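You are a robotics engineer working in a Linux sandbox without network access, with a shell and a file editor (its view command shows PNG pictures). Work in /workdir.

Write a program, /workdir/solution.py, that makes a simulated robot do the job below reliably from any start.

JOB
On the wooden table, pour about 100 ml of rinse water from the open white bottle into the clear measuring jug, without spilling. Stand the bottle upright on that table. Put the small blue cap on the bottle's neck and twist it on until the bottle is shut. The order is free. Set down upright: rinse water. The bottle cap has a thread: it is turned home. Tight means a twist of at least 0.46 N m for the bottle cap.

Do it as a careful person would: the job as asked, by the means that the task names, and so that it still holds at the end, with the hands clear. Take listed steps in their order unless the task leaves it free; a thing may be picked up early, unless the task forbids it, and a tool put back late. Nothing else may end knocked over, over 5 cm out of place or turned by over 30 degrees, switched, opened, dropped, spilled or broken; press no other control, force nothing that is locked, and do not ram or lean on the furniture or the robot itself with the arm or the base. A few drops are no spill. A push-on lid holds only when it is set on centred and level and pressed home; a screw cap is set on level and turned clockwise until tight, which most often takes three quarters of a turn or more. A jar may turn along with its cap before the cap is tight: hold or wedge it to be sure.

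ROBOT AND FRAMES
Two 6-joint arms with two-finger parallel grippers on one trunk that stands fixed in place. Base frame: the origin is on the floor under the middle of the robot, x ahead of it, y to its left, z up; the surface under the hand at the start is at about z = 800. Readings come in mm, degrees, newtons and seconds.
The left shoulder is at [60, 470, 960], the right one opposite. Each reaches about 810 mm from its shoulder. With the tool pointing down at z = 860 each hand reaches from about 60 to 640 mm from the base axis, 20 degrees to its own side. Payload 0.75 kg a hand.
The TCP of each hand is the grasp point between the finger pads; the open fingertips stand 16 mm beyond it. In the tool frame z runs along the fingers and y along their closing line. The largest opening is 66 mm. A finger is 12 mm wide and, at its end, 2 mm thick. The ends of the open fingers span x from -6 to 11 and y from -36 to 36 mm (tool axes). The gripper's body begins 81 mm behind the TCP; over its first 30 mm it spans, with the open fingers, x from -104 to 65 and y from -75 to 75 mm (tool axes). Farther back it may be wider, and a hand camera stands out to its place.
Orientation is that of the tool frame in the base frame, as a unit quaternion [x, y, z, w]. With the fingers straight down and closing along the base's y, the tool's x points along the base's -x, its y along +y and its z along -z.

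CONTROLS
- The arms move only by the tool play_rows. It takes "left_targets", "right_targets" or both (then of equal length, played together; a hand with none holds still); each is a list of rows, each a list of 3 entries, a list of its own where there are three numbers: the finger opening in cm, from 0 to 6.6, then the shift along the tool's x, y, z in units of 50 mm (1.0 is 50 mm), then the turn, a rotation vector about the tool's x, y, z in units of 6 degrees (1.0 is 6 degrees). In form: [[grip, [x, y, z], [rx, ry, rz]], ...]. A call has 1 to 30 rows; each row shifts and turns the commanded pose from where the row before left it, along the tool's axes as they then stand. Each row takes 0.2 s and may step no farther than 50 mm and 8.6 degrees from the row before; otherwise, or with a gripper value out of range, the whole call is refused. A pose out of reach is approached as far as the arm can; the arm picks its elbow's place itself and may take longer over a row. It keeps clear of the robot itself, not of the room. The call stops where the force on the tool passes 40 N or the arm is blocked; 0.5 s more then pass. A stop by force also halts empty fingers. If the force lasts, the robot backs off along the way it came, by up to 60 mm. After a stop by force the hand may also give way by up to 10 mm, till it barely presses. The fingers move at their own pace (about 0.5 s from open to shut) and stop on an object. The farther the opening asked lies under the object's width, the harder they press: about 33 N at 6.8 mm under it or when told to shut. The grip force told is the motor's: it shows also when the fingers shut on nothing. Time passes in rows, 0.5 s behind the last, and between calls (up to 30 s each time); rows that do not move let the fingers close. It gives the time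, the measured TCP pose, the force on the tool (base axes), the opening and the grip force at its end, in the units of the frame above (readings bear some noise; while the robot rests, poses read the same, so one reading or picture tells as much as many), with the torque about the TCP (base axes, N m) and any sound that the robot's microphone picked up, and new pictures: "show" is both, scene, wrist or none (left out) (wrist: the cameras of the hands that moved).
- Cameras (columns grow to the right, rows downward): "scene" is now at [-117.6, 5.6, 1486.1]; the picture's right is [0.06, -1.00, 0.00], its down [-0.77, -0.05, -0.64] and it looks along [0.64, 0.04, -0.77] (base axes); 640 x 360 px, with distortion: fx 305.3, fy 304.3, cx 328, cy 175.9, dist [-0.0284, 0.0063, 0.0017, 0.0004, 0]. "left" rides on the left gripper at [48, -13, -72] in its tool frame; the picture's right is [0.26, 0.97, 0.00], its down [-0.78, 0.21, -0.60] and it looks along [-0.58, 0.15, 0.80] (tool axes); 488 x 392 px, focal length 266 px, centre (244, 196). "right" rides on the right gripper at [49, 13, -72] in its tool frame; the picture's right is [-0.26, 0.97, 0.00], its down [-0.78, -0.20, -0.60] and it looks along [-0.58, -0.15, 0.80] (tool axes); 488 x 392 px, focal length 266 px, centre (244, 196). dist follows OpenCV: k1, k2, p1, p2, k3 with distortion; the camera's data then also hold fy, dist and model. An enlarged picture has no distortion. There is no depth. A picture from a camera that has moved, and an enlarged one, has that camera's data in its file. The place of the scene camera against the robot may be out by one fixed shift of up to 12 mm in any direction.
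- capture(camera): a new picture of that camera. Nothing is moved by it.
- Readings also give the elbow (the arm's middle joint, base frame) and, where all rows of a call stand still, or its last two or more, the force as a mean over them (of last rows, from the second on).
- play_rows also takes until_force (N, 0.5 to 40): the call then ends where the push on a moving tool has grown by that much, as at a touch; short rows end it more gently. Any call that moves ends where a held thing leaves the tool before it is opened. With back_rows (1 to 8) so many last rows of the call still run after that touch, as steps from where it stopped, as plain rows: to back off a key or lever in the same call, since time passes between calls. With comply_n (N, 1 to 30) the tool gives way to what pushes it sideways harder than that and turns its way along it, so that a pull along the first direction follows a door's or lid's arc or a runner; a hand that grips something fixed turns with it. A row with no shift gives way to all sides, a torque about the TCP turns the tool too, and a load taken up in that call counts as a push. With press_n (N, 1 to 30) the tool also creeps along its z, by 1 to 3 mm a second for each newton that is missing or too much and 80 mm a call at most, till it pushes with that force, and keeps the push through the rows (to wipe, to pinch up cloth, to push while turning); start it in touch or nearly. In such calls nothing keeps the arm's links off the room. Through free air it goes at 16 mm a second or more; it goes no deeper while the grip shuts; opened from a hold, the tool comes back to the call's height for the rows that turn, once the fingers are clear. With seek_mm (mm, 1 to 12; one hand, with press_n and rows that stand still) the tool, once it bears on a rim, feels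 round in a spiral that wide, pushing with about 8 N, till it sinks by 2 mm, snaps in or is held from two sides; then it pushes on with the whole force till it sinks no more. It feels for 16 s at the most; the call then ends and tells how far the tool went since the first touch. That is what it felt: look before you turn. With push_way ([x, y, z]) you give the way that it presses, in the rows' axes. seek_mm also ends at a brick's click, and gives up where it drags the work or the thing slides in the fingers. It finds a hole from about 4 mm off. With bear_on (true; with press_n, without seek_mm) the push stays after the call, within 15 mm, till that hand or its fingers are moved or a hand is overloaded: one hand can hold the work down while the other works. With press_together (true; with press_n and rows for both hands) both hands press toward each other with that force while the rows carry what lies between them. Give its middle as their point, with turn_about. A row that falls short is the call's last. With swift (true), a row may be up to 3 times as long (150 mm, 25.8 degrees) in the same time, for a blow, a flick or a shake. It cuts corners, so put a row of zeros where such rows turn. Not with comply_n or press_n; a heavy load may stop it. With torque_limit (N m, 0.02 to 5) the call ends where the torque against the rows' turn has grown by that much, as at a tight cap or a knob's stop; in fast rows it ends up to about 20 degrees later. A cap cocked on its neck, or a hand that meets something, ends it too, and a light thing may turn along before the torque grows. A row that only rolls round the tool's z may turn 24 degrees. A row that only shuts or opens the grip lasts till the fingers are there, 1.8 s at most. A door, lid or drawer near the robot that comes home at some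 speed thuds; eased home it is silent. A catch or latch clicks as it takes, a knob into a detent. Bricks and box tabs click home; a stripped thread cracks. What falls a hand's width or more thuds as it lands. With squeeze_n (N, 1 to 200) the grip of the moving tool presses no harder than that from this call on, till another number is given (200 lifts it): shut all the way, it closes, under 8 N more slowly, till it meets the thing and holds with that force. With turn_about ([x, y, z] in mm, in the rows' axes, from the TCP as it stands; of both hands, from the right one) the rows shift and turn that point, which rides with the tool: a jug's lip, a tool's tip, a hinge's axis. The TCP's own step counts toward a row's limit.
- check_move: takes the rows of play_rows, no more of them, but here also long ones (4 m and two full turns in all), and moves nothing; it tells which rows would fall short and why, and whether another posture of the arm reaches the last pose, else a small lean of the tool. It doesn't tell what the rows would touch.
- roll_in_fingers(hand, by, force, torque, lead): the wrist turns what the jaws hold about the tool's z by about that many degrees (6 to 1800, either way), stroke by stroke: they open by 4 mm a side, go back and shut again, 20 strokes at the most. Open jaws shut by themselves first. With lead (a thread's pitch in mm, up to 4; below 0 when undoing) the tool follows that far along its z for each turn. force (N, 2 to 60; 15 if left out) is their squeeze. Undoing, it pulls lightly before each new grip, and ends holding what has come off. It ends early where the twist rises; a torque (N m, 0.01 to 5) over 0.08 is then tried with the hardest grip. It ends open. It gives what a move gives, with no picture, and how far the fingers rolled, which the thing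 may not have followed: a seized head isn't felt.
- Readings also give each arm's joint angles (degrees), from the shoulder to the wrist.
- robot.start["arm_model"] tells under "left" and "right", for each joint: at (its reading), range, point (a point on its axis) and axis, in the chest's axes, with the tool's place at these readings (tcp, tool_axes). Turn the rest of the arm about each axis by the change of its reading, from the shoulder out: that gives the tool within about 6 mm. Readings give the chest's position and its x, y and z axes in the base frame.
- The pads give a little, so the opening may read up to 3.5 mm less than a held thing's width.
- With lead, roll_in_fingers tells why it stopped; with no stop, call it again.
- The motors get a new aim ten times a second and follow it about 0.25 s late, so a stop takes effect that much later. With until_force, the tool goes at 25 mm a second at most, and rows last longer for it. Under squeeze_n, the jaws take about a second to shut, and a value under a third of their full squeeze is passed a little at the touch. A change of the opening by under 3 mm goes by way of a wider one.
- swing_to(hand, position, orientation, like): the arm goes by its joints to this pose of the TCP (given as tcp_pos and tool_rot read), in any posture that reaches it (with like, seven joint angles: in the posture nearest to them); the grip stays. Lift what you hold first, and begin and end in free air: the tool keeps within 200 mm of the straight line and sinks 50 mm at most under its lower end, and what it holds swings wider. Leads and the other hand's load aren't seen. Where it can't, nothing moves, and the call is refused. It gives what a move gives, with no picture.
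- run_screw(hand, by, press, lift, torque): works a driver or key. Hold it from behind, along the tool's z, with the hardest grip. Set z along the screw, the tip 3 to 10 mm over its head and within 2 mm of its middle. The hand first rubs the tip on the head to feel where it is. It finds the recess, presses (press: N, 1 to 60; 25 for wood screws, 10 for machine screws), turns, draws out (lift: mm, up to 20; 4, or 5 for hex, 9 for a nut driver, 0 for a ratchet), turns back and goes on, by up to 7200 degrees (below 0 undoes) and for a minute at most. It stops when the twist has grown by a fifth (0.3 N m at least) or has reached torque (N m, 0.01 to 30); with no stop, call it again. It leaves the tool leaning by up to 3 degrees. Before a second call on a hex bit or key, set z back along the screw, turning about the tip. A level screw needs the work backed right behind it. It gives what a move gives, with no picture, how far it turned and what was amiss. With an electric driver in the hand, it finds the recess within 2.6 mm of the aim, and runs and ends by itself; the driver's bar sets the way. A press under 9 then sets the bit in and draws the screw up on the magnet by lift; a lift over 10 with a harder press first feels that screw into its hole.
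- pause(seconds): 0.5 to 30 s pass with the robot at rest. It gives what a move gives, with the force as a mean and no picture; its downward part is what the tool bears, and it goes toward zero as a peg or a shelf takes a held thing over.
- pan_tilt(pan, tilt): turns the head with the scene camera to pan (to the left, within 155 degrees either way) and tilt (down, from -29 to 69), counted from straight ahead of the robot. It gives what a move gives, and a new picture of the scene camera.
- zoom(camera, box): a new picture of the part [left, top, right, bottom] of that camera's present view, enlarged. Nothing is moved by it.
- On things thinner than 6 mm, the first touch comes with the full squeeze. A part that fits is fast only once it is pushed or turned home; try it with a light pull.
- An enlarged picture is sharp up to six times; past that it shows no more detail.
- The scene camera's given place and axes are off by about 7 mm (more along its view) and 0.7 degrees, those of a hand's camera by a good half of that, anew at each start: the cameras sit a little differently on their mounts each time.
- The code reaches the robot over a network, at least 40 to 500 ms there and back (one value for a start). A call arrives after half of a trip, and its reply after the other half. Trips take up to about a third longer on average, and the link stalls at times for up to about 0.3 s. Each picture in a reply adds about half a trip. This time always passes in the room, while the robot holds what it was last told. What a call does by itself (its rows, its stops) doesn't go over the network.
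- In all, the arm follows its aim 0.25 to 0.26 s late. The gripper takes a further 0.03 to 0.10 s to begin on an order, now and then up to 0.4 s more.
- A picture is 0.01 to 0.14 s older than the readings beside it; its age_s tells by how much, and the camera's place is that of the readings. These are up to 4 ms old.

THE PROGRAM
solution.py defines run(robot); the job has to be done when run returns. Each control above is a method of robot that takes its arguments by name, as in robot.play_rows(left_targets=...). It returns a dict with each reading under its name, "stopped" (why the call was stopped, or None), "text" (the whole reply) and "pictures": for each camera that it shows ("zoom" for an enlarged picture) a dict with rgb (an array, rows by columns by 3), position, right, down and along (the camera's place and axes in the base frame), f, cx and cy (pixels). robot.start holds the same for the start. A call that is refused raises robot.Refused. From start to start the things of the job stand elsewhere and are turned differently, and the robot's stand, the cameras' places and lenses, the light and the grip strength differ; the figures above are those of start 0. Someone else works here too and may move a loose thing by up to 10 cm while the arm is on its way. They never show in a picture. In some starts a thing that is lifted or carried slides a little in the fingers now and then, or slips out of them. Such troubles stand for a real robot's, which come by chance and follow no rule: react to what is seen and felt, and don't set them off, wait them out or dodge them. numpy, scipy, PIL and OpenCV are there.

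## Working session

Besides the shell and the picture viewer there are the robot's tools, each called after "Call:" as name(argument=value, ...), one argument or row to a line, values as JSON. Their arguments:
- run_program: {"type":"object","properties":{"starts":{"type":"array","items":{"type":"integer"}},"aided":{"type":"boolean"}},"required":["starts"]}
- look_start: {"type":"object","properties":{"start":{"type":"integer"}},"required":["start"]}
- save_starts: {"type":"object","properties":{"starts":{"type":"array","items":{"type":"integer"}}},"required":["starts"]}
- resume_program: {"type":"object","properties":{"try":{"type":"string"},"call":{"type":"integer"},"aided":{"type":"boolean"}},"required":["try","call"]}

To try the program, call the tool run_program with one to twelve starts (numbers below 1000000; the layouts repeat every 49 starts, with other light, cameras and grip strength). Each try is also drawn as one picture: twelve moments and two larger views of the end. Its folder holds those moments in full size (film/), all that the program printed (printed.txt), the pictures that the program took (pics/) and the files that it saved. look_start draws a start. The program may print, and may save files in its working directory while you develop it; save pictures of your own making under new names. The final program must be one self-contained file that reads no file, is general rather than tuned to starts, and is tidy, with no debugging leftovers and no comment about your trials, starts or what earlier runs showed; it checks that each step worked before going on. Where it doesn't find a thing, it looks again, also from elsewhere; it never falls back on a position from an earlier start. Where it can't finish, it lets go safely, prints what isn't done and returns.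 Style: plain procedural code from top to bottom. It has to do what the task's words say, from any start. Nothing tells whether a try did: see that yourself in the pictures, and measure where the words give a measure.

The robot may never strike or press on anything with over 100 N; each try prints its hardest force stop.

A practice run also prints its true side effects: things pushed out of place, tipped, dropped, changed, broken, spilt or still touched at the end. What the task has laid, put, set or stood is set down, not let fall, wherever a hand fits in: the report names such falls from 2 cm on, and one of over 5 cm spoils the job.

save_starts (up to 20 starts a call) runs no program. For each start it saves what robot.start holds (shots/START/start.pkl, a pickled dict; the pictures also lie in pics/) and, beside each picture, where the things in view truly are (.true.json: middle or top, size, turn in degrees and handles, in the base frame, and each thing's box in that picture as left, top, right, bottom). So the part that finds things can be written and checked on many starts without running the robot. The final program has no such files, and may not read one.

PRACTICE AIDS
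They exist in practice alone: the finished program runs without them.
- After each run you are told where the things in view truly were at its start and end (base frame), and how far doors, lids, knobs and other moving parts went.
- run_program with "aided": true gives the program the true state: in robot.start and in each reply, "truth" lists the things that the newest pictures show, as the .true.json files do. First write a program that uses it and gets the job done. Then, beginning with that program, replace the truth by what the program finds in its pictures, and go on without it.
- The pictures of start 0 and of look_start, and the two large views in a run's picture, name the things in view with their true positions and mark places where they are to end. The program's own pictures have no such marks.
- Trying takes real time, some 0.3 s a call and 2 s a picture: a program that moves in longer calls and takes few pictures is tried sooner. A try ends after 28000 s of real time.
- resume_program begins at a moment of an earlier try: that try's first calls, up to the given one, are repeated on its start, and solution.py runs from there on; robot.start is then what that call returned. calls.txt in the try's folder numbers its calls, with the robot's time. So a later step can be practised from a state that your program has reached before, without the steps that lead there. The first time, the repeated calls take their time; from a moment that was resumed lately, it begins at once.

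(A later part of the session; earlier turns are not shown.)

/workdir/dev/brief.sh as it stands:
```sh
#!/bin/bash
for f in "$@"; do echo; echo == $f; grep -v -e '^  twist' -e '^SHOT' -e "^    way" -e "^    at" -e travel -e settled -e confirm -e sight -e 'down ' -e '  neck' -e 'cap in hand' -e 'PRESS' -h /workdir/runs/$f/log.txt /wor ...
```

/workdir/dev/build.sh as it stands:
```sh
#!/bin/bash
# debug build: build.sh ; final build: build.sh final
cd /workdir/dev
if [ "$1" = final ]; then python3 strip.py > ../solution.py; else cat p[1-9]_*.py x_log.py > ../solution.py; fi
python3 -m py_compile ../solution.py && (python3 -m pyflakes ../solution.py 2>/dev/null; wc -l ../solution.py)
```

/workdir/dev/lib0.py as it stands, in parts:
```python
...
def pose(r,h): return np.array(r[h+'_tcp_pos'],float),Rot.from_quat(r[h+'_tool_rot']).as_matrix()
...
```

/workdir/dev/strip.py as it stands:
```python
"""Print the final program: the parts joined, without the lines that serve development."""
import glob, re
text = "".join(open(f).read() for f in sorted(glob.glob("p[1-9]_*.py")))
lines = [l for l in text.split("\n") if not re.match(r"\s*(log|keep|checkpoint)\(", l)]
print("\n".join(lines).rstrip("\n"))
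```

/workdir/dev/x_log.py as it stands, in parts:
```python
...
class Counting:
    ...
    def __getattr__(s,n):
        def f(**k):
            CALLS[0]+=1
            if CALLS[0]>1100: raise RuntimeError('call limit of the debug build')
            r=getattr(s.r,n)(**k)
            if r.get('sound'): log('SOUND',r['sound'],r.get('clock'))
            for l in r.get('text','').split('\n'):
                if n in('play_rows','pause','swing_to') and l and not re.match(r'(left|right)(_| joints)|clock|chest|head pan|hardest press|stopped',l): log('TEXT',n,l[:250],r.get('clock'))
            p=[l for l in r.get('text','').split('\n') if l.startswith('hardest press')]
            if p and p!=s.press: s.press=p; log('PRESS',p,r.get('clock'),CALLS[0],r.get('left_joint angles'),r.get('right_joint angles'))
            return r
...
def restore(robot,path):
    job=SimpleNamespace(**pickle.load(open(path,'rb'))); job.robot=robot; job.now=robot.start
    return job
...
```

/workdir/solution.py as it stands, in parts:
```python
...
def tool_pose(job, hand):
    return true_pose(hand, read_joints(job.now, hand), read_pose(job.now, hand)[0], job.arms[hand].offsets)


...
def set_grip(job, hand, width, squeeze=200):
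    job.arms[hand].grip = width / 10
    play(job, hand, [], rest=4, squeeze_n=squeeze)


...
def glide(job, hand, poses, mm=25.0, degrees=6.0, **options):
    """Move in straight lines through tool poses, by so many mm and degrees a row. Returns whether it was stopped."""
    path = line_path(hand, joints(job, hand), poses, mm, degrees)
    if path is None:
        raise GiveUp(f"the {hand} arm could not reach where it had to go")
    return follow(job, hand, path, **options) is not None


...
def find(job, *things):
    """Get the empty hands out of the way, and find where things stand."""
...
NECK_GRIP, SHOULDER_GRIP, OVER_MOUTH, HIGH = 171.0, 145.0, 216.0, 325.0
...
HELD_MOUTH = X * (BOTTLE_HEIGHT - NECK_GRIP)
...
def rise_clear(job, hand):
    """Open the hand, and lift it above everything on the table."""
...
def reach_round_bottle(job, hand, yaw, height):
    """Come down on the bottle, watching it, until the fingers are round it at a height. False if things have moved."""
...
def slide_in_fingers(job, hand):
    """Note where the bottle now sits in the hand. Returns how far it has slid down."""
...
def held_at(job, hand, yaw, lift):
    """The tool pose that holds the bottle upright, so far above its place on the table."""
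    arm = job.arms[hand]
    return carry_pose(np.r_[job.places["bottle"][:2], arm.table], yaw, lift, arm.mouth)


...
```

View /workdir/dev/m.png

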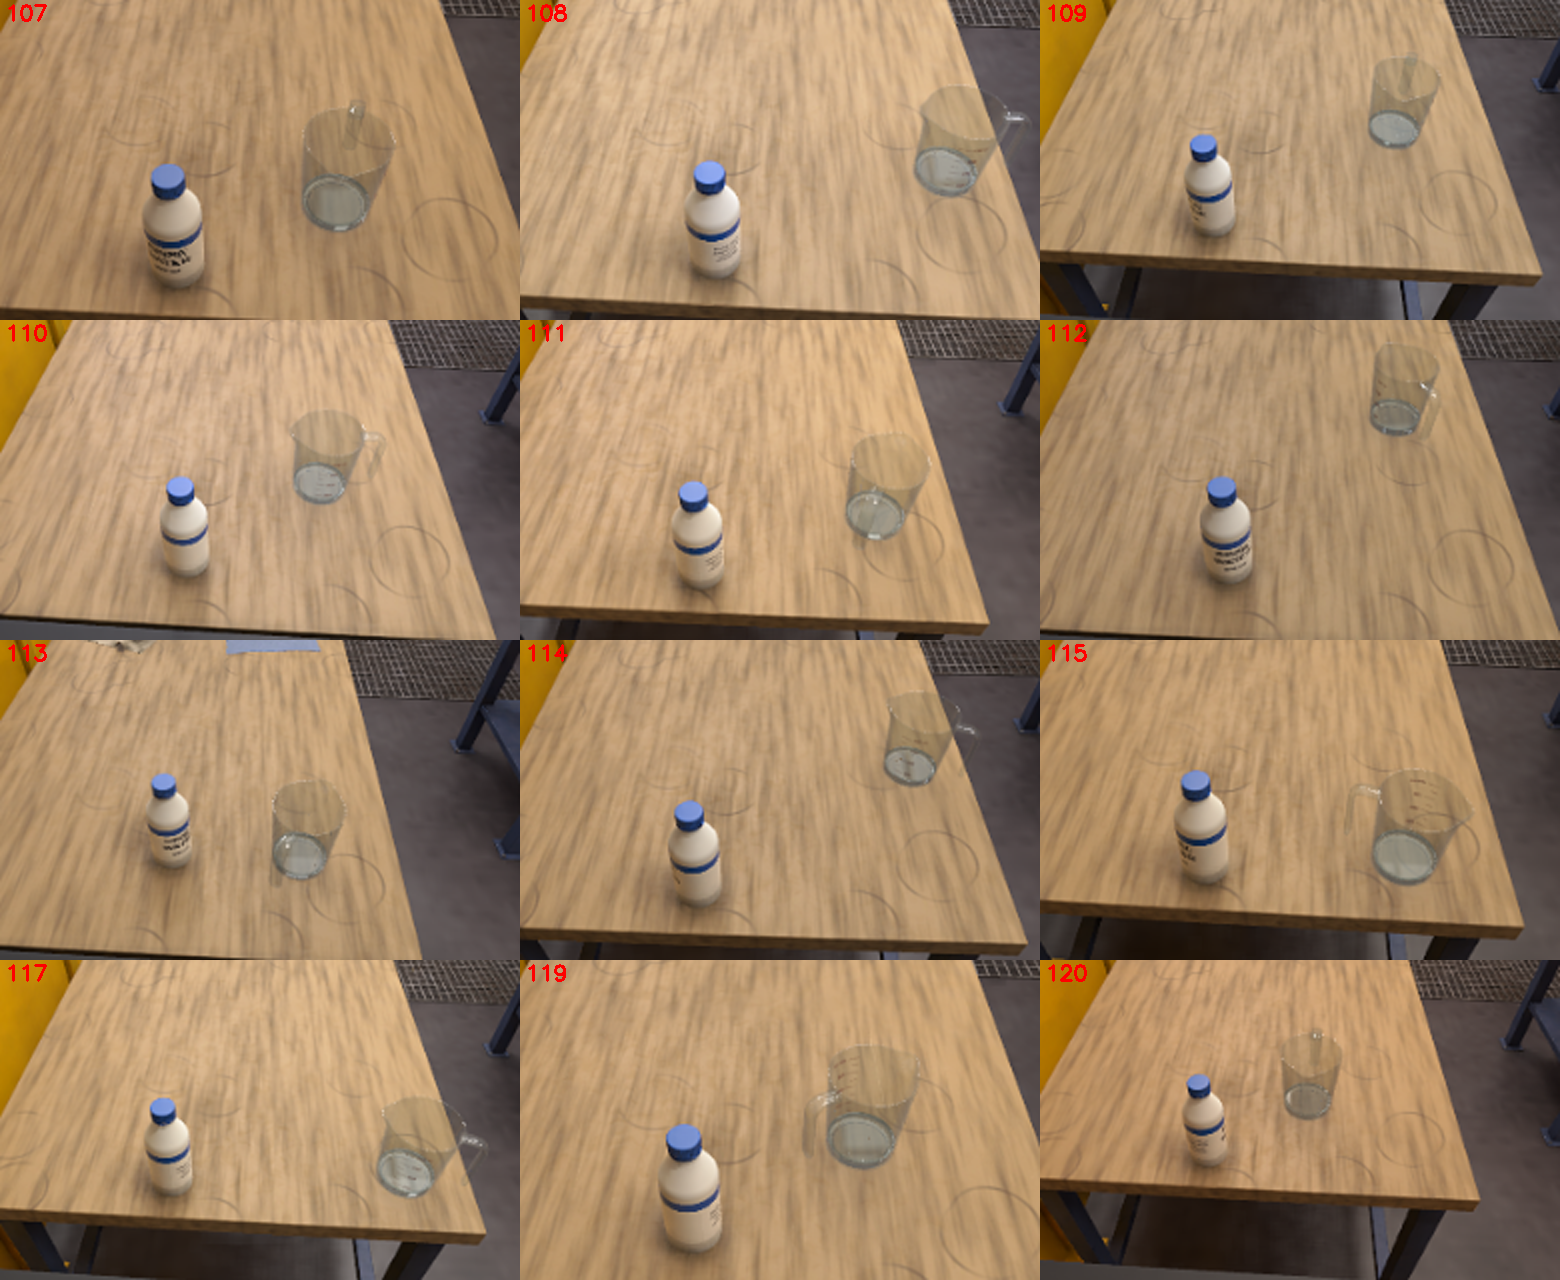

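View /workdir/runs/068_start119/film.png

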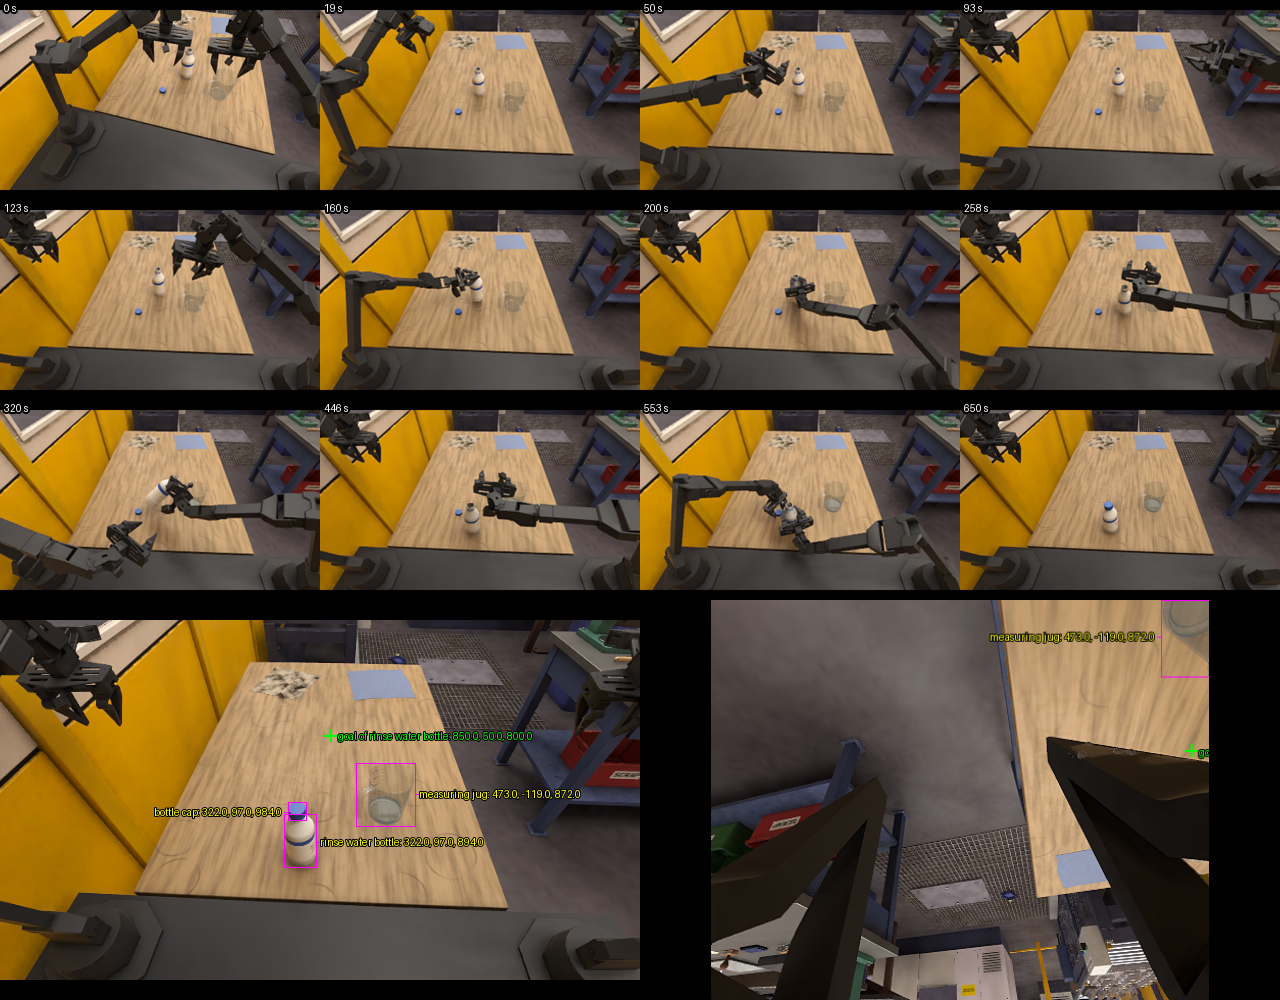

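```bash
cd /workdir; dev/build.sh
```

```text
1956 ../solution.py
```

Call:
run_program(
  starts=[119,121,122,123,124,125,126,129,130,131,132,133],
)

```text
start 119: the program ran to its end; ended at 505 s after 332 calls; force stops 0; side effects: none; picture: runs/069_start119/film.png
truly, at the start (base frame, mm): rinse water bottle middle [584.0, 75.0, 894.0], turned 132.0 degrees; measuring jug middle [473.0, -119.0, 872.0], turned 121.0 degrees; ring stand top [850.0, 50.0, 800.0], turned -90.0 degrees; bottle cap middle [420.0, 180.0, 808.0], turned -90.0 degrees
truly, at the end (base frame, mm): rinse water bottle middle [319.0, 86.0, 894.0], turned 118.0 degrees; measuring jug middle [473.0, -119.0, 872.0], turned 122.0 degrees; ring stand top [850.0, 50.0, 800.0], turned -90.0 degrees; bottle cap middle [319.0, 86.0, 984.0], turned -13.0 degrees
Done: about 98 ml are poured, the bottle stands upright and its cap is tight.
cpu 29 wall 1334 calls 332

start 121: the program ran to its end; ended at 442 s after 274 calls; force stops 0; side effects: none; picture: runs/069_start121/film.png
truly, at the start (base frame, mm): rinse water bottle middle [577.0, 103.0, 894.0], turned 17.0 degrees; measuring jug middle [570.0, -80.0, 872.0], turned -39.0 degrees; ring stand top [900.0, 50.0, 800.0], turned -90.0 degrees; bottle cap middle [470.0, 180.0, 808.0], turned -90.0 degrees
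truly, at the end (base frame, mm): rinse water bottle middle [329.0, 89.0, 894.0], turned 19.0 degrees; measuring jug middle [570.0, -80.0, 872.0], turned -39.0 degrees; ring stand top [900.0, 50.0, 800.0], turned -90.0 degrees; bottle cap middle [329.0, 89.0, 984.0], turned 2.0 degrees
Done: about 101 ml are poured, the bottle stands upright and its cap is tight.
cpu 28 wall 1216 calls 274

start 122: the program ran to its end; ended at 593 s after 364 calls; force stops 0; side effects: none; picture: runs/069_start122/film.png
truly, at the start (base frame, mm): rinse water bottle middle [672.0, 144.0, 894.0], turned -173.0 degrees; measuring jug middle [545.0, -217.0, 872.0], turned -120.0 degrees; ring stand top [900.0, 50.0, 800.0], turned -90.0 degrees; bottle cap middle [470.0, 180.0, 808.0], turned -90.0 degrees
truly, at the end (base frame, mm): rinse water bottle middle [363.0, 127.0, 894.0], turned -151.0 degrees; measuring jug middle [545.0, -217.0, 872.0], turned -120.0 degrees; ring stand top [900.0, 50.0, 800.0], turned -90.0 degrees; bottle cap middle [363.0, 127.0, 984.0], turned 43.0 degrees
Done: about 99 ml are poured, the bottle stands upright and its cap is tight.
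cpu 34 wall 1563 calls 364

start 123: the program ran to its end; ended at 432 s after 246 calls; force stops 0; side effects: none; picture: runs/069_start123/film.png
truly, at the start (base frame, mm): rinse water bottle middle [627.0, 181.0, 894.0], turned -39.0 degrees; measuring jug middle [474.0, -52.0, 872.0], turned -40.0 degrees; ring stand top [950.0, 100.0, 800.0], turned -90.0 degrees; bottle cap middle [520.0, 230.0, 808.0], turned -90.0 degrees
truly, at the end (base frame, mm): rinse water bottle middle [375.0, 117.0, 894.0], turned -50.0 degrees; measuring jug middle [474.0, -52.0, 872.0], turned -40.0 degrees; ring stand top [950.0, 100.0, 800.0], turned -90.0 degrees; bottle cap middle [375.0, 117.0, 984.0], turned 6.0 degrees
Done: about 95 ml are poured, the bottle stands upright and its cap is tight.
cpu 26 wall 1204 calls 246

start 124: the program ran to its end; ended at 541 s after 338 calls; force stops 0; side effects: none; picture: runs/069_start124/film.png
truly, at the start (base frame, mm): rinse water bottle middle [365.0, 137.0, 894.0], turned 49.0 degrees; measuring jug middle [424.0, -151.0, 872.0], turned -24.0 degrees; ring stand top [900.0, 50.0, 800.0], turned -90.0 degrees; bottle cap middle [470.0, 180.0, 808.0], turned -90.0 degrees
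truly, at the end (base frame, mm): rinse water bottle middle [366.0, 118.0, 894.0], turned 41.0 degrees; measuring jug middle [424.0, -151.0, 872.0], turned -24.0 degrees; ring stand top [900.0, 50.0, 800.0], turned -90.0 degrees; bottle cap middle [366.0, 118.0, 984.0], turned 45.0 degrees
Done: about 99 ml are poured, the bottle stands upright and its cap is tight.
cpu 29 wall 1368 calls 338

start 125: the program ran to its end; ended at 397 s after 250 calls; force stops 0; side effects: none; picture: runs/069_start125/film.png
truly, at the start (base frame, mm): rinse water bottle middle [439.0, -127.0, 894.0], turned -29.0 degrees; measuring jug middle [613.0, -230.0, 872.0], turned 123.0 degrees; ring stand top [900.0, 100.0, 800.0], turned -90.0 degrees
truly, at the end (base frame, mm): rinse water bottle middle [324.0, 92.0, 894.0], turned -5.0 degrees; measuring jug middle [613.0, -230.0, 872.0], turned 123.0 degrees; ring stand top [900.0, 100.0, 800.0], turned -90.0 degrees; bottle cap middle [324.0, 92.0, 984.0], turned -4.0 degrees
Done: about 98 ml are poured, the bottle stands upright and its cap is tight.
cpu 26 wall 1130 calls 250

start 126: the program ran to its end; ended at 698 s after 443 calls; force stops 0; side effects: none; picture: runs/069_start126/film.png
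truly, at the start (base frame, mm): rinse water bottle middle [634.0, 172.0, 894.0], turned -10.0 degrees; measuring jug middle [722.0, -221.0, 872.0], turned -164.0 degrees; ring stand top [900.0, 50.0, 800.0], turned -90.0 degrees; bottle cap middle [470.0, 180.0, 808.0], turned -90.0 degrees
truly, at the end (base frame, mm): rinse water bottle middle [366.0, 129.0, 894.0], turned 35.0 degrees; measuring jug middle [722.0, -221.0, 872.0], turned -164.0 degrees; ring stand top [900.0, 50.0, 800.0], turned -90.0 degrees; bottle cap middle [366.0, 129.0, 984.0], turned 56.0 degrees
Done: about 104 ml are poured, the bottle stands upright and its cap is tight.
cpu 36 wall 1524 calls 443

start 129: the program ran to its end; ended at 497 s after 328 calls; force stops 0; side effects: none; picture: runs/069_start129/film.png
truly, at the start (base frame, mm): rinse water bottle middle [529.0, -26.0, 894.0], turned 84.0 degrees; measuring jug middle [690.0, -261.0, 872.0], turned 25.0 degrees; ring stand top [950.0, 100.0, 800.0], turned -90.0 degrees
truly, at the end (base frame, mm): rinse water bottle middle [381.0, 127.0, 894.0], turned 94.0 degrees; measuring jug middle [690.0, -261.0, 872.0], turned 25.0 degrees; ring stand top [950.0, 100.0, 800.0], turned -90.0 degrees; bottle cap middle [381.0, 127.0, 984.0], turned -5.0 degrees
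Done: about 95 ml are poured, the bottle stands upright and its cap is tight.
cpu 32 wall 1374 calls 328

start 130: the program ran to its end; ended at 514 s after 296 calls; force stops 0; side effects: none; picture: runs/069_start130/film.png
truly, at the start (base frame, mm): rinse water bottle middle [604.0, 103.0, 894.0], turned -163.0 degrees; measuring jug middle [588.0, -143.0, 872.0], turned -59.0 degrees; ring stand top [850.0, 150.0, 800.0], turned -90.0 degrees; bottle cap middle [420.0, 280.0, 808.0], turned -90.0 degrees
truly, at the end (base frame, mm): rinse water bottle middle [361.0, 123.0, 894.0], turned -147.0 degrees; measuring jug middle [588.0, -143.0, 872.0], turned -59.0 degrees; ring stand top [850.0, 150.0, 800.0], turned -90.0 degrees; bottle cap middle [361.0, 123.0, 984.0], turned -3.0 degrees
Done: about 104 ml are poured, the bottle stands upright and its cap is tight.
cpu 28 wall 1422 calls 296

start 131: the program ran to its end; ended at 591 s after 363 calls; force stops 0; side effects: none; picture: runs/069_start131/film.png
truly, at the start (base frame, mm): rinse water bottle middle [477.0, -165.0, 894.0], turned 19.0 degrees; measuring jug middle [651.0, -232.0, 872.0], turned -76.0 degrees; ring stand top [950.0, 50.0, 800.0], turned -90.0 degrees
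truly, at the end (base frame, mm): rinse water bottle middle [378.0, 126.0, 894.0], turned 42.0 degrees; measuring jug middle [651.0, -232.0, 872.0], turned -76.0 degrees; ring stand top [950.0, 50.0, 800.0], turned -90.0 degrees; bottle cap middle [378.0, 126.0, 984.0], turned -3.0 degrees
Done: about 106 ml are poured, the bottle stands upright and its cap is tight.
cpu 33 wall 1436 calls 363

start 132: the program ran to its end; ended at 435 s after 286 calls; force stops 0; side effects: none; picture: runs/069_start132/film.png
truly, at the start (base frame, mm): rinse water bottle middle [639.0, 313.0, 894.0], turned 39.0 degrees; measuring jug middle [698.0, 129.0, 872.0], turned -53.0 degrees; ring stand top [850.0, 250.0, 800.0], turned -90.0 degrees; bottle cap middle [420.0, 380.0, 808.0], turned -90.0 degrees
truly, at the end (base frame, mm): rinse water bottle middle [401.0, 162.0, 894.0], turned 24.0 degrees; measuring jug middle [698.0, 129.0, 872.0], turned -53.0 degrees; bottle cap middle [401.0, 162.0, 984.0], turned -16.0 degrees
Done: about 96 ml are poured, the bottle stands upright and its cap is tight.
cpu 27 wall 1255 calls 286

start 133: the program ran to its end; ended at 390 s after 255 calls; force stops 8, the hardest at 40 N; side effects: none; picture: runs/069_start133/film.png
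truly, at the start (base frame, mm): rinse water bottle middle [612.0, -24.0, 894.0], turned -115.0 degrees; measuring jug middle [452.0, -266.0, 872.0], turned 14.0 degrees; ring stand top [900.0, 50.0, 800.0], turned -90.0 degrees; bottle cap middle [470.0, 180.0, 808.0], turned -90.0 degrees
truly, at the end (base frame, mm): rinse water bottle middle [334.0, 78.0, 894.0], turned -110.0 degrees; measuring jug middle [452.0, -266.0, 872.0], turned 14.0 degrees; ring stand top [900.0, 50.0, 800.0], turned -90.0 degrees; bottle cap middle [334.0, 78.0, 984.0], turned -2.0 degrees
Done: about 96 ml are poured, the bottle stands upright and its cap is tight.
cpu 23 wall 1114 calls 255
```

```bash
cd /workdir; dev/build.sh final; dev/brief.sh 069_start133 069_start119| cut -c1-260; echo; grep -n -B8 -A4 STOPPED runs/069_start133/log.txt | cut -c1-260; grep -h PRESS runs/069_start133/log.txt | cut -c1-250
```

```text
1864 ../solution.py

== 069_start133

calibrated 0.2 [ 0.15 0.28 0.47 20.82 0.36 6.84] [ 1.27 0.38 -0.18 -4.09 -1.34 0.74] [-1.24 -0.17 0.19 3.43 -1.36 3.16]
CHECKPOINT calibrated call 60 clock 130.6 cpu 15 wall 173
pour plan (ease=0.48, hand='right', grip=(ease=0.57, place=([617.06 , -21.36, 800. ]), yaw=8.84), end=(place=([ 501.15, -115.63, 800. ]), yaw=-21.69, sense=-1, watcher='left', , ease=0.72)) 130.6
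gripped right 30.6 31.9 154.4 [1.4|30.6] c0d [2.5|30.5]
TEXT play_rows stops so far: 1, the hardest at 40 N 157.7
STOPPED right stopped in row 2 (right hand): the force on the tool passed its limit at 40 N (the reading 157.7 [-13.2, -14.5, 1.0] [ 50.3 53.2 59.6 -115.6 45.7 -63.2] c1 [2.6|30.5]
TEXT play_rows stops so far: 2, the hardest at 40 N 159.0
STOPPED right stopped in row 3 (right hand): the force on the tool passed its limit at 40 N (the reading 159.0 [-17.5, -19.3, 2.2] [ 50.6 52.4 61.1 -115. 47.1 -62.9] c1 [2.9|30.0]
TEXT play_rows stops so far: 3, the hardest at 40 N 160.5
STOPPED right stopped in row 4 (right hand): the force on the tool passed its limit at 40 N (the reading 160.5 [-6.8, -6.6, 0.3] [ 51.2 52.2 61.7 -114.1 49.2 -63.4] c1 [2.7|30.0]
TEXT play_rows stops so far: 4, the hardest at 40 N 161.9
STOPPED right stopped in row 4 (right hand): the force on the tool passed its limit at 40 N (the reading 161.9 [-12.4, -11.5, -0.3] [ 51.9 50.7 64.7 -112.7 52.6 -63.1] c2 [2.5|30.0]
TEXT play_rows stops so far: 5, the hardest at 40 N 163.3
STOPPED right stopped in row 4 (right hand): the force on the tool passed its limit at 40 N (the reading 163.3 [-9.7, -11.0, 0.7] [ 52.5 49.8 66.4 -111.7 55.1 -62.3] c2 [2.6|30.0]
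TEXT play_rows stops so far: 6, the hardest at 40 N 164.8
STOPPED right stopped in row 4 (right hand): the force on the tool passed its limit at 40 N (the reading 164.8 [-13.4, -15.6, 0.8] [ 53.2 49.3 67.5 -110.5 57.5 -62.4] c2 [2.7|29.9]
TEXT play_rows stops so far: 6, the hardest at 40 N 170.2 [2.6|29.9]
TEXT play_rows stops so far: 7, the hardest at 40 N 171.8
STOPPED right stopped in row 4 (right hand): the force on the tool passed its limit at 40 N (the reading 171.8 [-15.5, -18.3, 1.4] [ 53.5 48.1 69.6 -110.3 59.3 -58.1]
TEXT play_rows stops so far: 8, the hardest at 40 N 173.2
STOPPED right stopped in row 5 (right hand): the force on the tool passed its limit at 40 N (the reading 173.2 [-12.0, -15.0, 0.8] [ 54. 47.7 70.6 -109.7 61.5 -54.7]
TEXT play_rows stops so far: 8, the hardest at 40 N 179.8
TEXT play_rows stops so far: 8, the hardest at 40 N 184.2 SW
TEXT play_rows stops so far: 8, the hardest at 40 N 187.2 SW [4.1|29.9]
TEXT play_rows stops so far: 8, the hardest at 40 N 190.2
TEXT pause stops so far: 8, the hardest at 40 N 191.2
TEXT pause stops so far: 8, the hardest at 40 N 192.3
TEXT pause stops so far: 8, the hardest at 40 N 193.4
 tilted 81.5 81.71 [ 16.1 32. 237.2] 29.9 29.9 193.4
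TEXT play_rows stops so far: 8, the hardest at 40 N 195.4
TEXT pause stops so far: 8, the hardest at 40 N 197.5 L=32.5
TEXT pause stops so far: 8, the hardest at 40 N 199.7 L=32.6 [4.1|29.9]
TEXT play_rows stops so far: 8, the hardest at 40 N 203.2
TEXT pause stops so far: 8, the hardest at 40 N 204.3
TEXT pause stops so far: 8, the hardest at 40 N 205.4
TEXT pause stops so far: 8, the hardest at 40 N 206.5
 tilted 85.51 85.59 [ 15.7 31.7 239.6] 29.9 29.7 206.5
TEXT play_rows stops so far: 8, the hardest at 40 N 208.7
TEXT pause stops so far: 8, the hardest at 40 N 210.8 L=95.7
TEXT pause stops so far: 8, the hardest at 40 N 213.0 L=95.8
 draw back 1.0 1.0
TEXT play_rows stops so far: 8, the hardest at 40 N 216.2 SW
TEXT play_rows stops so far: 8, the hardest at 40 N 219.8 SW
TEXT play_rows stops so far: 8, the hardest at 40 N 225.0
TEXT swing_to stops so far: 8, the hardest at 40 N 225.8
TEXT pause stops so far: 8, the hardest at 40 N 226.9
stand (ease=0.94, hand='right', grip=(ease=1.0, place=([ 501.15, -115.63, 800. ]), yaw=-21.69), end=(ease=1.0, place=([327.98, 80. , 800. ]), yaw=14.02))
TEXT play_rows stops so far: 8, the hardest at 40 N 229.6 c0 [4.3|29.7]
TEXT play_rows stops so far: 8, the hardest at 40 N 232.2 c1 [4.4|29.7]
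TEXT play_rows stops so far: 8, the hardest at 40 N 234.8 c2 [4.5|29.7]
TEXT play_rows stops so far: 8, the hardest at 40 N 237.5 c3 [4.6|29.7]
TEXT play_rows stops so far: 8, the hardest at 40 N 238.9
TEXT play_rows stops so far: 8, the hardest at 40 N 239.8
TEXT play_rows stops so far: 8, the hardest at 40 N 241.8
TEXT play_rows stops so far: 8, the hardest at 40 N 243.6
TEXT play_rows stops so far: 8, the hardest at 40 N 245.2
TEXT play_rows stops so far: 8, the hardest at 40 N 247.4
TEXT play_rows stops so far: 8, the hardest at 40 N 249.6
CHECKPOINT poured call 153 clock 249.6 cpu 20 wall 822
TEXT play_rows stops so far: 8, the hardest at 40 N 256.2
TEXT play_rows stops so far: 8, the hardest at 40 N 257.4
TEXT swing_to stops so far: 8, the hardest at 40 N 258.3
TEXT pause stops so far: 8, the hardest at 40 N 259.4
cap plan (ease=0.70, hold=(ease=1.0, place=([338.38 , 74.31, 800. ]), yaw=22.91), grip=(ease=1.0, hand='left', yaw=115.32, lean=0)) 259.4
TEXT play_rows stops so far: 8, the hardest at 40 N 266.7
TEXT play_rows stops so far: 8, the hardest at 40 N 268.3
TEXT play_rows stops so far: 8, the hardest at 40 N 271.4
TEXT play_rows stops so far: 8, the hardest at 40 N 273.5
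TEXT play_rows stops so far: 8, the hardest at 40 N 274.5
TEXT play_rows stops so far: 8, the hardest at 40 N 275.7
TEXT play_rows stops so far: 8, the hardest at 40 N 276.7
TEXT play_rows stops so far: 8, the hardest at 40 N 277.7
TEXT play_rows stops so far: 8, the hardest at 40 N 278.7
TEXT play_rows stops so far: 8, the hardest at 40 N 281.1
holding right 53.4 6.9 3.2
TEXT play_rows stops so far: 8, the hardest at 40 N 283.2
holding right 52.1 8.8 5.0 283.2
TEXT play_rows stops so far: 8, the hardest at 40 N 287.8
TEXT play_rows stops so far: 8, the hardest at 40 N 291.6
TEXT play_rows stops so far: 8, the hardest at 40 N 292.9
TEXT play_rows stops so far: 8, the hardest at 40 N 293.9
upturned False
TEXT play_rows stops so far: 8, the hardest at 40 N 295.2
TEXT play_rows stops so far: 8, the hardest at 40 N 296.2
TEXT play_rows stops so far: 8, the hardest at 40 N 297.9
cap gripped 36.2 297.9
TEXT play_rows stops so far: 8, the hardest at 40 N 299.9
TEXT play_rows stops so far: 8, the hardest at 40 N 304.1
TEXT play_rows stops so far: 8, the hardest at 40 N 306.6
TEXT play_rows stops so far: 8, the hardest at 40 N 308.8
TEXT play_rows stops so far: 8, the hardest at 40 N 309.9
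TEXT play_rows stops so far: 8, the hardest at 40 N 310.9
TEXT play_rows stops so far: 8, the hardest at 40 N 312.2
TEXT play_rows stops so far: 8, the hardest at 40 N 313.2
TEXT play_rows stops so far: 8, the hardest at 40 N 314.6
TEXT play_rows stops so far: 8, the hardest at 40 N 315.6
TEXT play_rows stops so far: 8, the hardest at 40 N 316.7
TEXT play_rows stops so far: 8, the hardest at 40 N 317.8
TEXT play_rows stops so far: 8, the hardest at 40 N 318.8
TEXT play_rows stops so far: 8, the hardest at 40 N 320.1
TEXT play_rows stops so far: 8, the hardest at 40 N 321.1
TEXT play_rows stops so far: 8, the hardest at 40 N 322.3
TEXT play_rows stops so far: 8, the hardest at 40 N 323.3
seated? (([-0.4, -0.8, -8.8]), ([-1. , 0.7])) 323.3
CHECKPOINT seated call 212 clock 323.3 cpu 23 wall 981
TEXT play_rows stops so far: 8, the hardest at 40 N 325.1
TEXT play_rows stops so far: 8, the hardest at 40 N 326.5
TEXT play_rows stops so far: 8, the hardest at 40 N 327.9
TEXT play_rows stops so far: 8, the hardest at 40 N 329.3
TEXT play_rows stops so far: 8, the hardest at 40 N 330.7
TEXT play_rows stops so far: 8, the hardest at 40 N 332.1
TEXT play_rows stops so far: 8, the hardest at 40 N 333.5
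TEXT play_rows stops so far: 8, the hardest at 40 N 334.9
TEXT play_rows stops so far: 8, the hardest at 40 N 336.2
TEXT play_rows stops so far: 8, the hardest at 40 N 337.6
TEXT play_rows stops so far: 8, the hardest at 40 N 339.0
TEXT play_rows stops so far: 8, the hardest at 40 N 340.4
TEXT play_rows stops so far: 8, the hardest at 40 N 341.8
TEXT play_rows stops so far: 8, the hardest at 40 N 343.2
TEXT play_rows stops so far: 8, the hardest at 40 N 344.6
TEXT play_rows stops so far: 8, the hardest at 40 N 346.0
TEXT play_rows stops so far: 8, the hardest at 40 N 347.4
TEXT play_rows stops so far: 8, the hardest at 40 N 348.8
TEXT play_rows stops so far: 8, the hardest at 40 N 350.2
TEXT play_rows stops so far: 8, the hardest at 40 N 351.6
TEXT play_rows stops so far: 8, the hardest at 40 N 353.0
TEXT play_rows stops so far: 8, the hardest at 40 N 354.4
TEXT play_rows stops so far: 8, the hardest at 40 N 355.6
TEXT play_rows stops so far: 8, the hardest at 40 N 356.8
TEXT play_rows stops so far: 8, the hardest at 40 N 358.1
twisted 0.89 267.0
TEXT play_rows stops so far: 8, the hardest at 40 N 359.0
TEXT play_rows stops so far: 8, the hardest at 40 N 360.8
TEXT play_rows stops so far: 8, the hardest at 40 N 362.8
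TEXT play_rows stops so far: 8, the hardest at 40 N 364.8
TEXT play_rows stops so far: 8, the hardest at 40 N 370.6
TEXT swing_to stops so far: 8, the hardest at 40 N 371.5
TEXT pause stops so far: 8, the hardest at 40 N 372.6
TEXT play_rows stops so far: 8, the hardest at 40 N 373.6
TEXT play_rows stops so far: 8, the hardest at 40 N 375.2
TEXT play_rows stops so far: 8, the hardest at 40 N 377.6
TEXT play_rows stops so far: 8, the hardest at 40 N 379.8
TEXT play_rows stops so far: 8, the hardest at 40 N 386.4
TEXT play_rows stops so far: 8, the hardest at 40 N 387.8
TEXT swing_to stops so far: 8, the hardest at 40 N 388.6
TEXT pause stops so far: 8, the hardest at 40 N 389.7
final 0.7 [-1.2 -0. -1.3] [ 1.4 -5. ]
Done: about 96 ml are poured, the bottle stands upright and its cap is tight.
cpu 23 wall 1114 calls 255
== 069_start119

calibrated 0.28 [-0.17 0.41 0.53 1.2 2.56 12.92] [ 1.3 0.18 -0.14 -2.79 -0.1 2.5 ] [ 1.09 0.56 -0.27 -4.52 1.1 1.11]
CHECKPOINT calibrated call 62 clock 131.9 cpu 15 wall 177
move 0.20 (ease=0.69, hand='left', grip=(ease=1.0, place=([583.59, 71.35, 800. ]), yaw=-67.28), end=(ease=0.70, place=([513.72, 80. , 800. ]), yaw=-70.68))
gripped left 30.6 33.2 153.1 [-1.1|30.6] c0 [1.1|29.7] c0 [1.2|29.7] c1 [1.3|29.7]
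pour plan (ease=0.69, hand='right', grip=(ease=0.61, place=([521.42, 76.59, 800. ]), yaw=19.83), end=(place=([426.90, 17.58, 800. ]), yaw=18.77, sense=-1, watcher='left', , ease=0.98)) 180.2
gripped right 29.6 33.2 201.0 [1.5|29.6] c0d [2.0|29.7] c1 [3.8|29.7] c1 [3.8|29.7] c2 [3.8|29.7] [3.9|29.7] [3.9|29.7]
pour plan (ease=0.97, hand='right', grip=(ease=1.0, place=([435.47, 22.95, 800. ]), yaw=12.70), end=(place=([426.92, 17.49, 800. ]), yaw=18.76, sense=-1, watcher='left', , ease=0.98)) 251.1
gripped right 30.4 33.3 270.0 [-0.6|30.4] c0 [0.4|30.2] c0 [0.4|30.2] c1 [0.4|30.2] [0.4|30.2] SW SW [1.9|29.9]
 tilted 81.5 81.56 [-12.7 35.5 239. ] 29.9 29.9 297.0 L=34.3 L=34.9 [1.9|29.9]
 tilted 85.36 85.34 [-13.3 34. 241.9] 29.9 29.9 310.3 L=98.7 L=98.2
 draw back 1.0 -0.05 SW SW
stand (ease=0.99, hand='right', grip=(ease=1.0, place=([426.92, 17.49, 800. ]), yaw=18.76), end=(ease=1.0, place=([313.72, 80. , 800. ]), yaw=15.23)) c0 [1.9|29.8] c1 [2.0|29.8] c2 [2.0|29.8]
CHECKPOINT poured call 221 clock 352.0 cpu 25 wall 1032
cap plan (ease=1, hold=(ease=1.0, place=([317.57, 78.49, 800. ]), yaw=24.84), grip=(ease=0.86, hand='left', yaw=110.77, lean=0)) 361.8
holding right 55.5 9.9 0.9
holding right 55.1 9.1 1.2 387.3
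upturned False
cap gripped 35.9 410.2
seated? (([-0.6, -0.4, -8.8]), ([-0.4, 0.6])) 432.0
CHECKPOINT seated call 286 clock 432.0 cpu 29 wall 1206
twisted 0.84 282.0
final 0.7 [-1.1 0. -0.7] [ 0.9 -4.8]
Done: about 98 ml are poured, the bottle stands upright and its cap is tight.
cpu 29 wall 1334 calls 332

44-  settled right 0 [-0.3 -0.3  0.6 -0.   0.1  0. ] [-0.03 -2.27 -0.76  0.18 -0.18 -0.59]
45-  settled right 0 [-0.3 -0.3  0.6 -0.   0.1  0. ] [-0.03 -2.27 -0.76  0.18 -0.18 -0.59]
46-gripped right 30.6 31.9 154.4
47-  in hand right 1.0 [ 0.   0.7 -1.4  0.1 -0.1] slide 1.4 opening 30.6 154.4
48-  confirm jug scene 0.97 [ 442.  -264.3  800. ]
49-  carried 0 False [  0.1   1.7 -22.5]
50-  in hand right 0.97 [ 0.2  0.6 -1.1  0.1 -0.1] slide 2.5 opening 30.5 156.6
51-TEXT play_rows stops so far: 1, the hardest at 40 N 157.7
52:STOPPED right stopped in row 2 (right hand): the force on the tool passed its limit at 40 N (the reading 157.7 [-13.2, -14.5, 1.0] [  50.3   53.2   59.6 -115.6   45.7  -63.2]
53-  carried 1 True [ 58.8  46.4 -23.1]
54-  in hand right 1.0 [ 0.2  0.6 -0.1  0.1 -0.2] slide 2.6 opening 30.5 157.7
55-TEXT play_rows stops so far: 2, the hardest at 40 N 159.0
56:STOPPED right stopped in row 3 (right hand): the force on the tool passed its limit at 40 N (the reading 159.0 [-17.5, -19.3, 2.2] [  50.6   52.4   61.1 -115.    47.1  -62.9]
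57-  carried 1 True [ 54.8  42.2 -23.1]
58-  in hand right 1.0 [ 0.3  0.6 -0.3  0.2 -0.2] slide 2.9 opening 30.0 159.0
59-TEXT play_rows stops so far: 3, the hardest at 40 N 160.5
60:STOPPED right stopped in row 4 (right hand): the force on the tool passed its limit at 40 N (the reading 160.5 [-6.8, -6.6, 0.3] [  51.2   52.2   61.7 -114.1   49.2  -63.4]
61-  carried 1 True [ 50.   39.7 -23.1]
62-  in hand right 1.0 [ 0.2  0.5  0.1  0.1 -0.2] slide 2.7 opening 30.0 160.5
63-TEXT play_rows stops so far: 4, the hardest at 40 N 161.9
64:STOPPED right stopped in row 4 (right hand): the force on the tool passed its limit at 40 N (the reading 161.9 [-12.4, -11.5, -0.3] [  51.9   50.7   64.7 -112.7   52.6  -63.1]
65-  carried 2 True [100.9  75.7 -23. ]
66-  in hand right 1.0 [ 0.2  0.4  0.3  0.1 -0.2] slide 2.5 opening 30.0 161.9
67-TEXT play_rows stops so far: 5, the hardest at 40 N 163.3
68:STOPPED right stopped in row 4 (right hand): the force on the tool passed its limit at 40 N (the reading 163.3 [-9.7, -11.0, 0.7] [  52.5   49.8   66.4 -111.7   55.1  -62.3]
69-  carried 2 True [ 94.   69.2 -22.9]
70-  in hand right 1.0 [ 0.2  0.5 -0.2  0.2 -0.2] slide 2.6 opening 30.0 163.3
71-TEXT play_rows stops so far: 6, the hardest at 40 N 164.8
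72:STOPPED right stopped in row 4 (right hand): the force on the tool passed its limit at 40 N (the reading 164.8 [-13.4, -15.6, 0.8] [  53.2   49.3   67.5 -110.5   57.5  -62.4]
73-  carried 2 True [ 87.7  63.8 -23. ]
74-  in hand right 1.0 [ 0.2  0.5 -0.   0.2 -0.2] slide 2.7 opening 29.9 164.8
75-  travel left [ 11. -14.  95.  59.  79. 107.] [10]
76-TEXT play_rows stops so far: 6, the hardest at 40 N 170.2
77-  in hand right 1.0 [ 0.2  0.4  0.1  0.2 -0.2] slide 2.6 opening 29.9 170.2
78-  confirm jug scene 0.82 [ 442.1 -264.1  800. ]
79-TEXT play_rows stops so far: 7, the hardest at 40 N 171.8
80:STOPPED right stopped in row 4 (right hand): the force on the tool passed its limit at 40 N (the reading 171.8 [-15.5, -18.3, 1.4] [  53.5   48.1   69.6 -110.3   59.3  -58.1]
81-TEXT play_rows stops so far: 8, the hardest at 40 N 173.2
82:STOPPED right stopped in row 5 (right hand): the force on the tool passed its limit at 40 N (the reading 173.2 [-12.0, -15.0, 0.8] [  54.    47.7   70.6 -109.7   61.5  -54.7]
83-TEXT play_rows stops so far: 8, the hardest at 40 N 179.8
84-TEXT play_rows stops so far: 8, the hardest at 40 N 184.2
85-  swung [ 0.2 -0.2 10. ] [10.2, 14.4, -10.0]
86-TEXT play_rows stops so far: 8, the hardest at 40 N 187.2
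```

```bash
cd /workdir/dev; cat ex.sh; sed -i "s/hardest press|stopped'/hardest press|stopped|stops so far'/" x_log.py; cat > e33.py <<'E'

def experiment(robot):
    job=restore(robot,'/workdir/runs/069_start133/calibrated.pkl')
    find(job,'bottle','jug','cap'); hand='right'
    assert reach_round_bottle(job,hand,8.84,NECK_GRIP)
    set_grip(job,hand,0); job.arms[hand].mouth=HELD_MOUTH; slide_in_fingers(job,hand)
    start=job.places['bottle']; end=start+(np.array([501,-116,800])-start)/2; sag=job.arms[hand].sag.copy()
    for pace,lift in ((3,22),(6,22),(2,22),(3,10),(15,22)):
        print('=== pace',pace,lift)
        job.places['bottle']=start; glide(job,hand,[held_at(job,hand,8.84,lift)],mm=8,free=False)
        print(' lifted',(tool_pose(job,hand)[0]-start).round(1),job.now['right_contact_force'])
        job.places['bottle']=end; pose=held_at(job,hand,-6,lift)
        for k in range(8):
            st=glide(job,hand,[pose],mm=pace if k==0 else 3,degrees=5,free=False)
            print(' try',k,st,(tool_pose(job,hand)[0]-pose[0]).round(1),job.now['right_contact_force'],job.now['clock'])
            if not st: break
        slide_in_fingers(job,hand)
        job.places['bottle']=start; glide(job,hand,[held_at(job,hand,8.84,22)],mm=8,free=False); glide(job,hand,[held_at(job,hand,8.84,-4)],mm=4,free=False)
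        if slide_in_fingers(job,hand)>8: break
    rise_clear(job,hand)
E
./ex.sh e33.py ""
```

```text
#!/bin/bash
cd /workdir/dev; f=$1; shift; cat p[1-9]_*.py x_log.py $f > ../solution.py; echo "$@" >> ../solution.py; python3 -m py_compile ../solution.py
```

Call:
resume_program(
  try="069_start133",
  call=60,
  aided=true,
)

```text
start 133: the program ran to its end; ended at 233 s after 61 calls; force stops 1, the hardest at 40 N; side effects: none; picture: runs/070_start133/film.png
truly, at the start (base frame, mm): rinse water bottle middle [612.0, -24.0, 894.0], turned -115.0 degrees; measuring jug middle [452.0, -266.0, 872.0], turned 14.0 degrees; ring stand top [900.0, 50.0, 800.0], turned -90.0 degrees; bottle cap middle [470.0, 180.0, 808.0], turned -90.0 degrees
truly, at the end (base frame, mm): rinse water bottle middle [624.0, -11.0, 894.0], turned -116.0 degrees; measuring jug middle [452.0, -266.0, 872.0], turned 14.0 degrees; ring stand top [900.0, 50.0, 800.0], turned -90.0 degrees; bottle cap middle [470.0, 180.0, 808.0], turned -90.0 degrees
 scene 0.94 [617.1 -21.4 800. ]
  confirm jug scene 0.99 [ 442.1 -264.3  800. ]
  confirm cap scene 0.91 [476.3 182.  800. ]
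  travel right [ 52.  36.  62. -99.  44. -78.] [10]
  confirm jug scene 0.99 [ 442.1 -264.3  800. ]
  confirm cap scene 0.94 [476.2 182.  800. ]
  sight bottle right 0.96 [619.3 -22.1 986.1] [ 2.2 -0.8 -1.9]
  settled right 0 [-0.   1.9 -1.6 -0.1 -0.1 -0.1] [ 0.07 -1.18 -0.94  0.09  0.08 -0.18]
  sight bottle right 0.98 [620.2 -21.6 984.9] [ 0.9  0.5 -1.1]
  settled right 7 [ 0.1  0.1 -0.2  0.1  0.1 -0.2] [ 0.01 -2.31 -0.37  0.11 -0.01 -0.36]
  sight bottle right 0.98 [619.9 -21.8 984.8] [-0.3 -0.1 -0.2]
  settled right 0 [-0.2 -0.1 -0.4  0.1  0.1 -0.2] [ 0.01 -2.31 -0.37  0.11 -0.01 -0.36]
  settled right 0 [-0.2 -0.1 -0.4  0.1  0.1 -0.2] [ 0.01 -2.31 -0.37  0.11 -0.01 -0.36]
  in hand right 1.0 [-0.   0.9 -0.8  0.1 -0. ] slide 0.8 opening 31.0 155.3
=== pace 3 22
 lifted [  0.   -0.6 168.8] [13.1, 16.9, -11.8]
 try 0 False [  0.3  -0.1 -12.7] [17.4, 22.7, -14.1] 163.9
  in hand right 0.97 [ 0.3  0.7 -3.   0.2 -0.3] slide 3.7 opening 30.4 163.9
  in hand right 1.0 [ 0.3  0.5  0.6  0.1 -0.3] slide 3.2 opening 30.4 169.7
=== pace 6 22
 lifted [ -0.4   0.7 172.3] [4.1, 3.8, -14.1]
 try 0 False [  2.   -0.2 -11.4] [17.6, 22.5, -13.7] 175.6
  in hand right 1.0 [ 0.3  0.5 -0.   0.2 -0.3] slide 3.2 opening 30.4 175.6
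  in hand right 0.97 [ 0.3  0.4  0.5  0.2 -0.3] slide 2.7 opening 30.4 181.4
=== pace 2 22
 lifted [ -0.1  -0.7 169.6] [8.1, 11.6, -16.4]
 try 0 False [  1.   -0.4 -10.2] [16.0, 20.9, -12.3] 193.3
  in hand right 1.0 [ 0.3  0.6 -1.2  0.2 -0.3] slide 3.9 opening 30.3 193.3
  in hand right 1.0 [ 0.4  0.7  0.1  0.1 -0.4] slide 3.9 opening 30.3 199.1
=== pace 3 10
 lifted [ -1.1  -0.6 170.4] [5.0, 6.7, -12.2]
 try 0 False [ -0.6  -0.9 -10.4] [17.7, 22.6, -13.7] 206.8
  in hand right 1.0 [ 0.3  0.7 -0.5  0.1 -0.3] slide 4.3 opening 30.3 206.8
  in hand right 1.0 [ 0.3  0.7  0.4  0.1 -0.3] slide 3.9 opening 30.3 213.1
=== pace 15 22
 lifted [  0.6  -0.3 172.7] [0.6, 0.3, -14.8]
STOPPED right stopped in row 9 (right hand): the force on the tool passed its limit at 40 N (the reading 217.2 [-12.9, -18.8, 0.2] [  54.9   46.6   72.5 -108.2   62.5  -62.5]
 try 0 True [  7.6   3.6 -24. ] [-12.9, -18.8, 0.2] 217.2
 try 1 False [1.  1.7 5.5] [17.3, 23.6, -12.5] 220.2
  in hand right 0.97 [ 0.3  0.5  0.4  0.1 -0.3] slide 3.5 opening 29.8 220.2
  in hand right 1.0 [ 0.3  0.5  0.   0.2 -0.2] slide 3.5 opening 29.8 227.4
cpu 3 wall 317 calls 61
```

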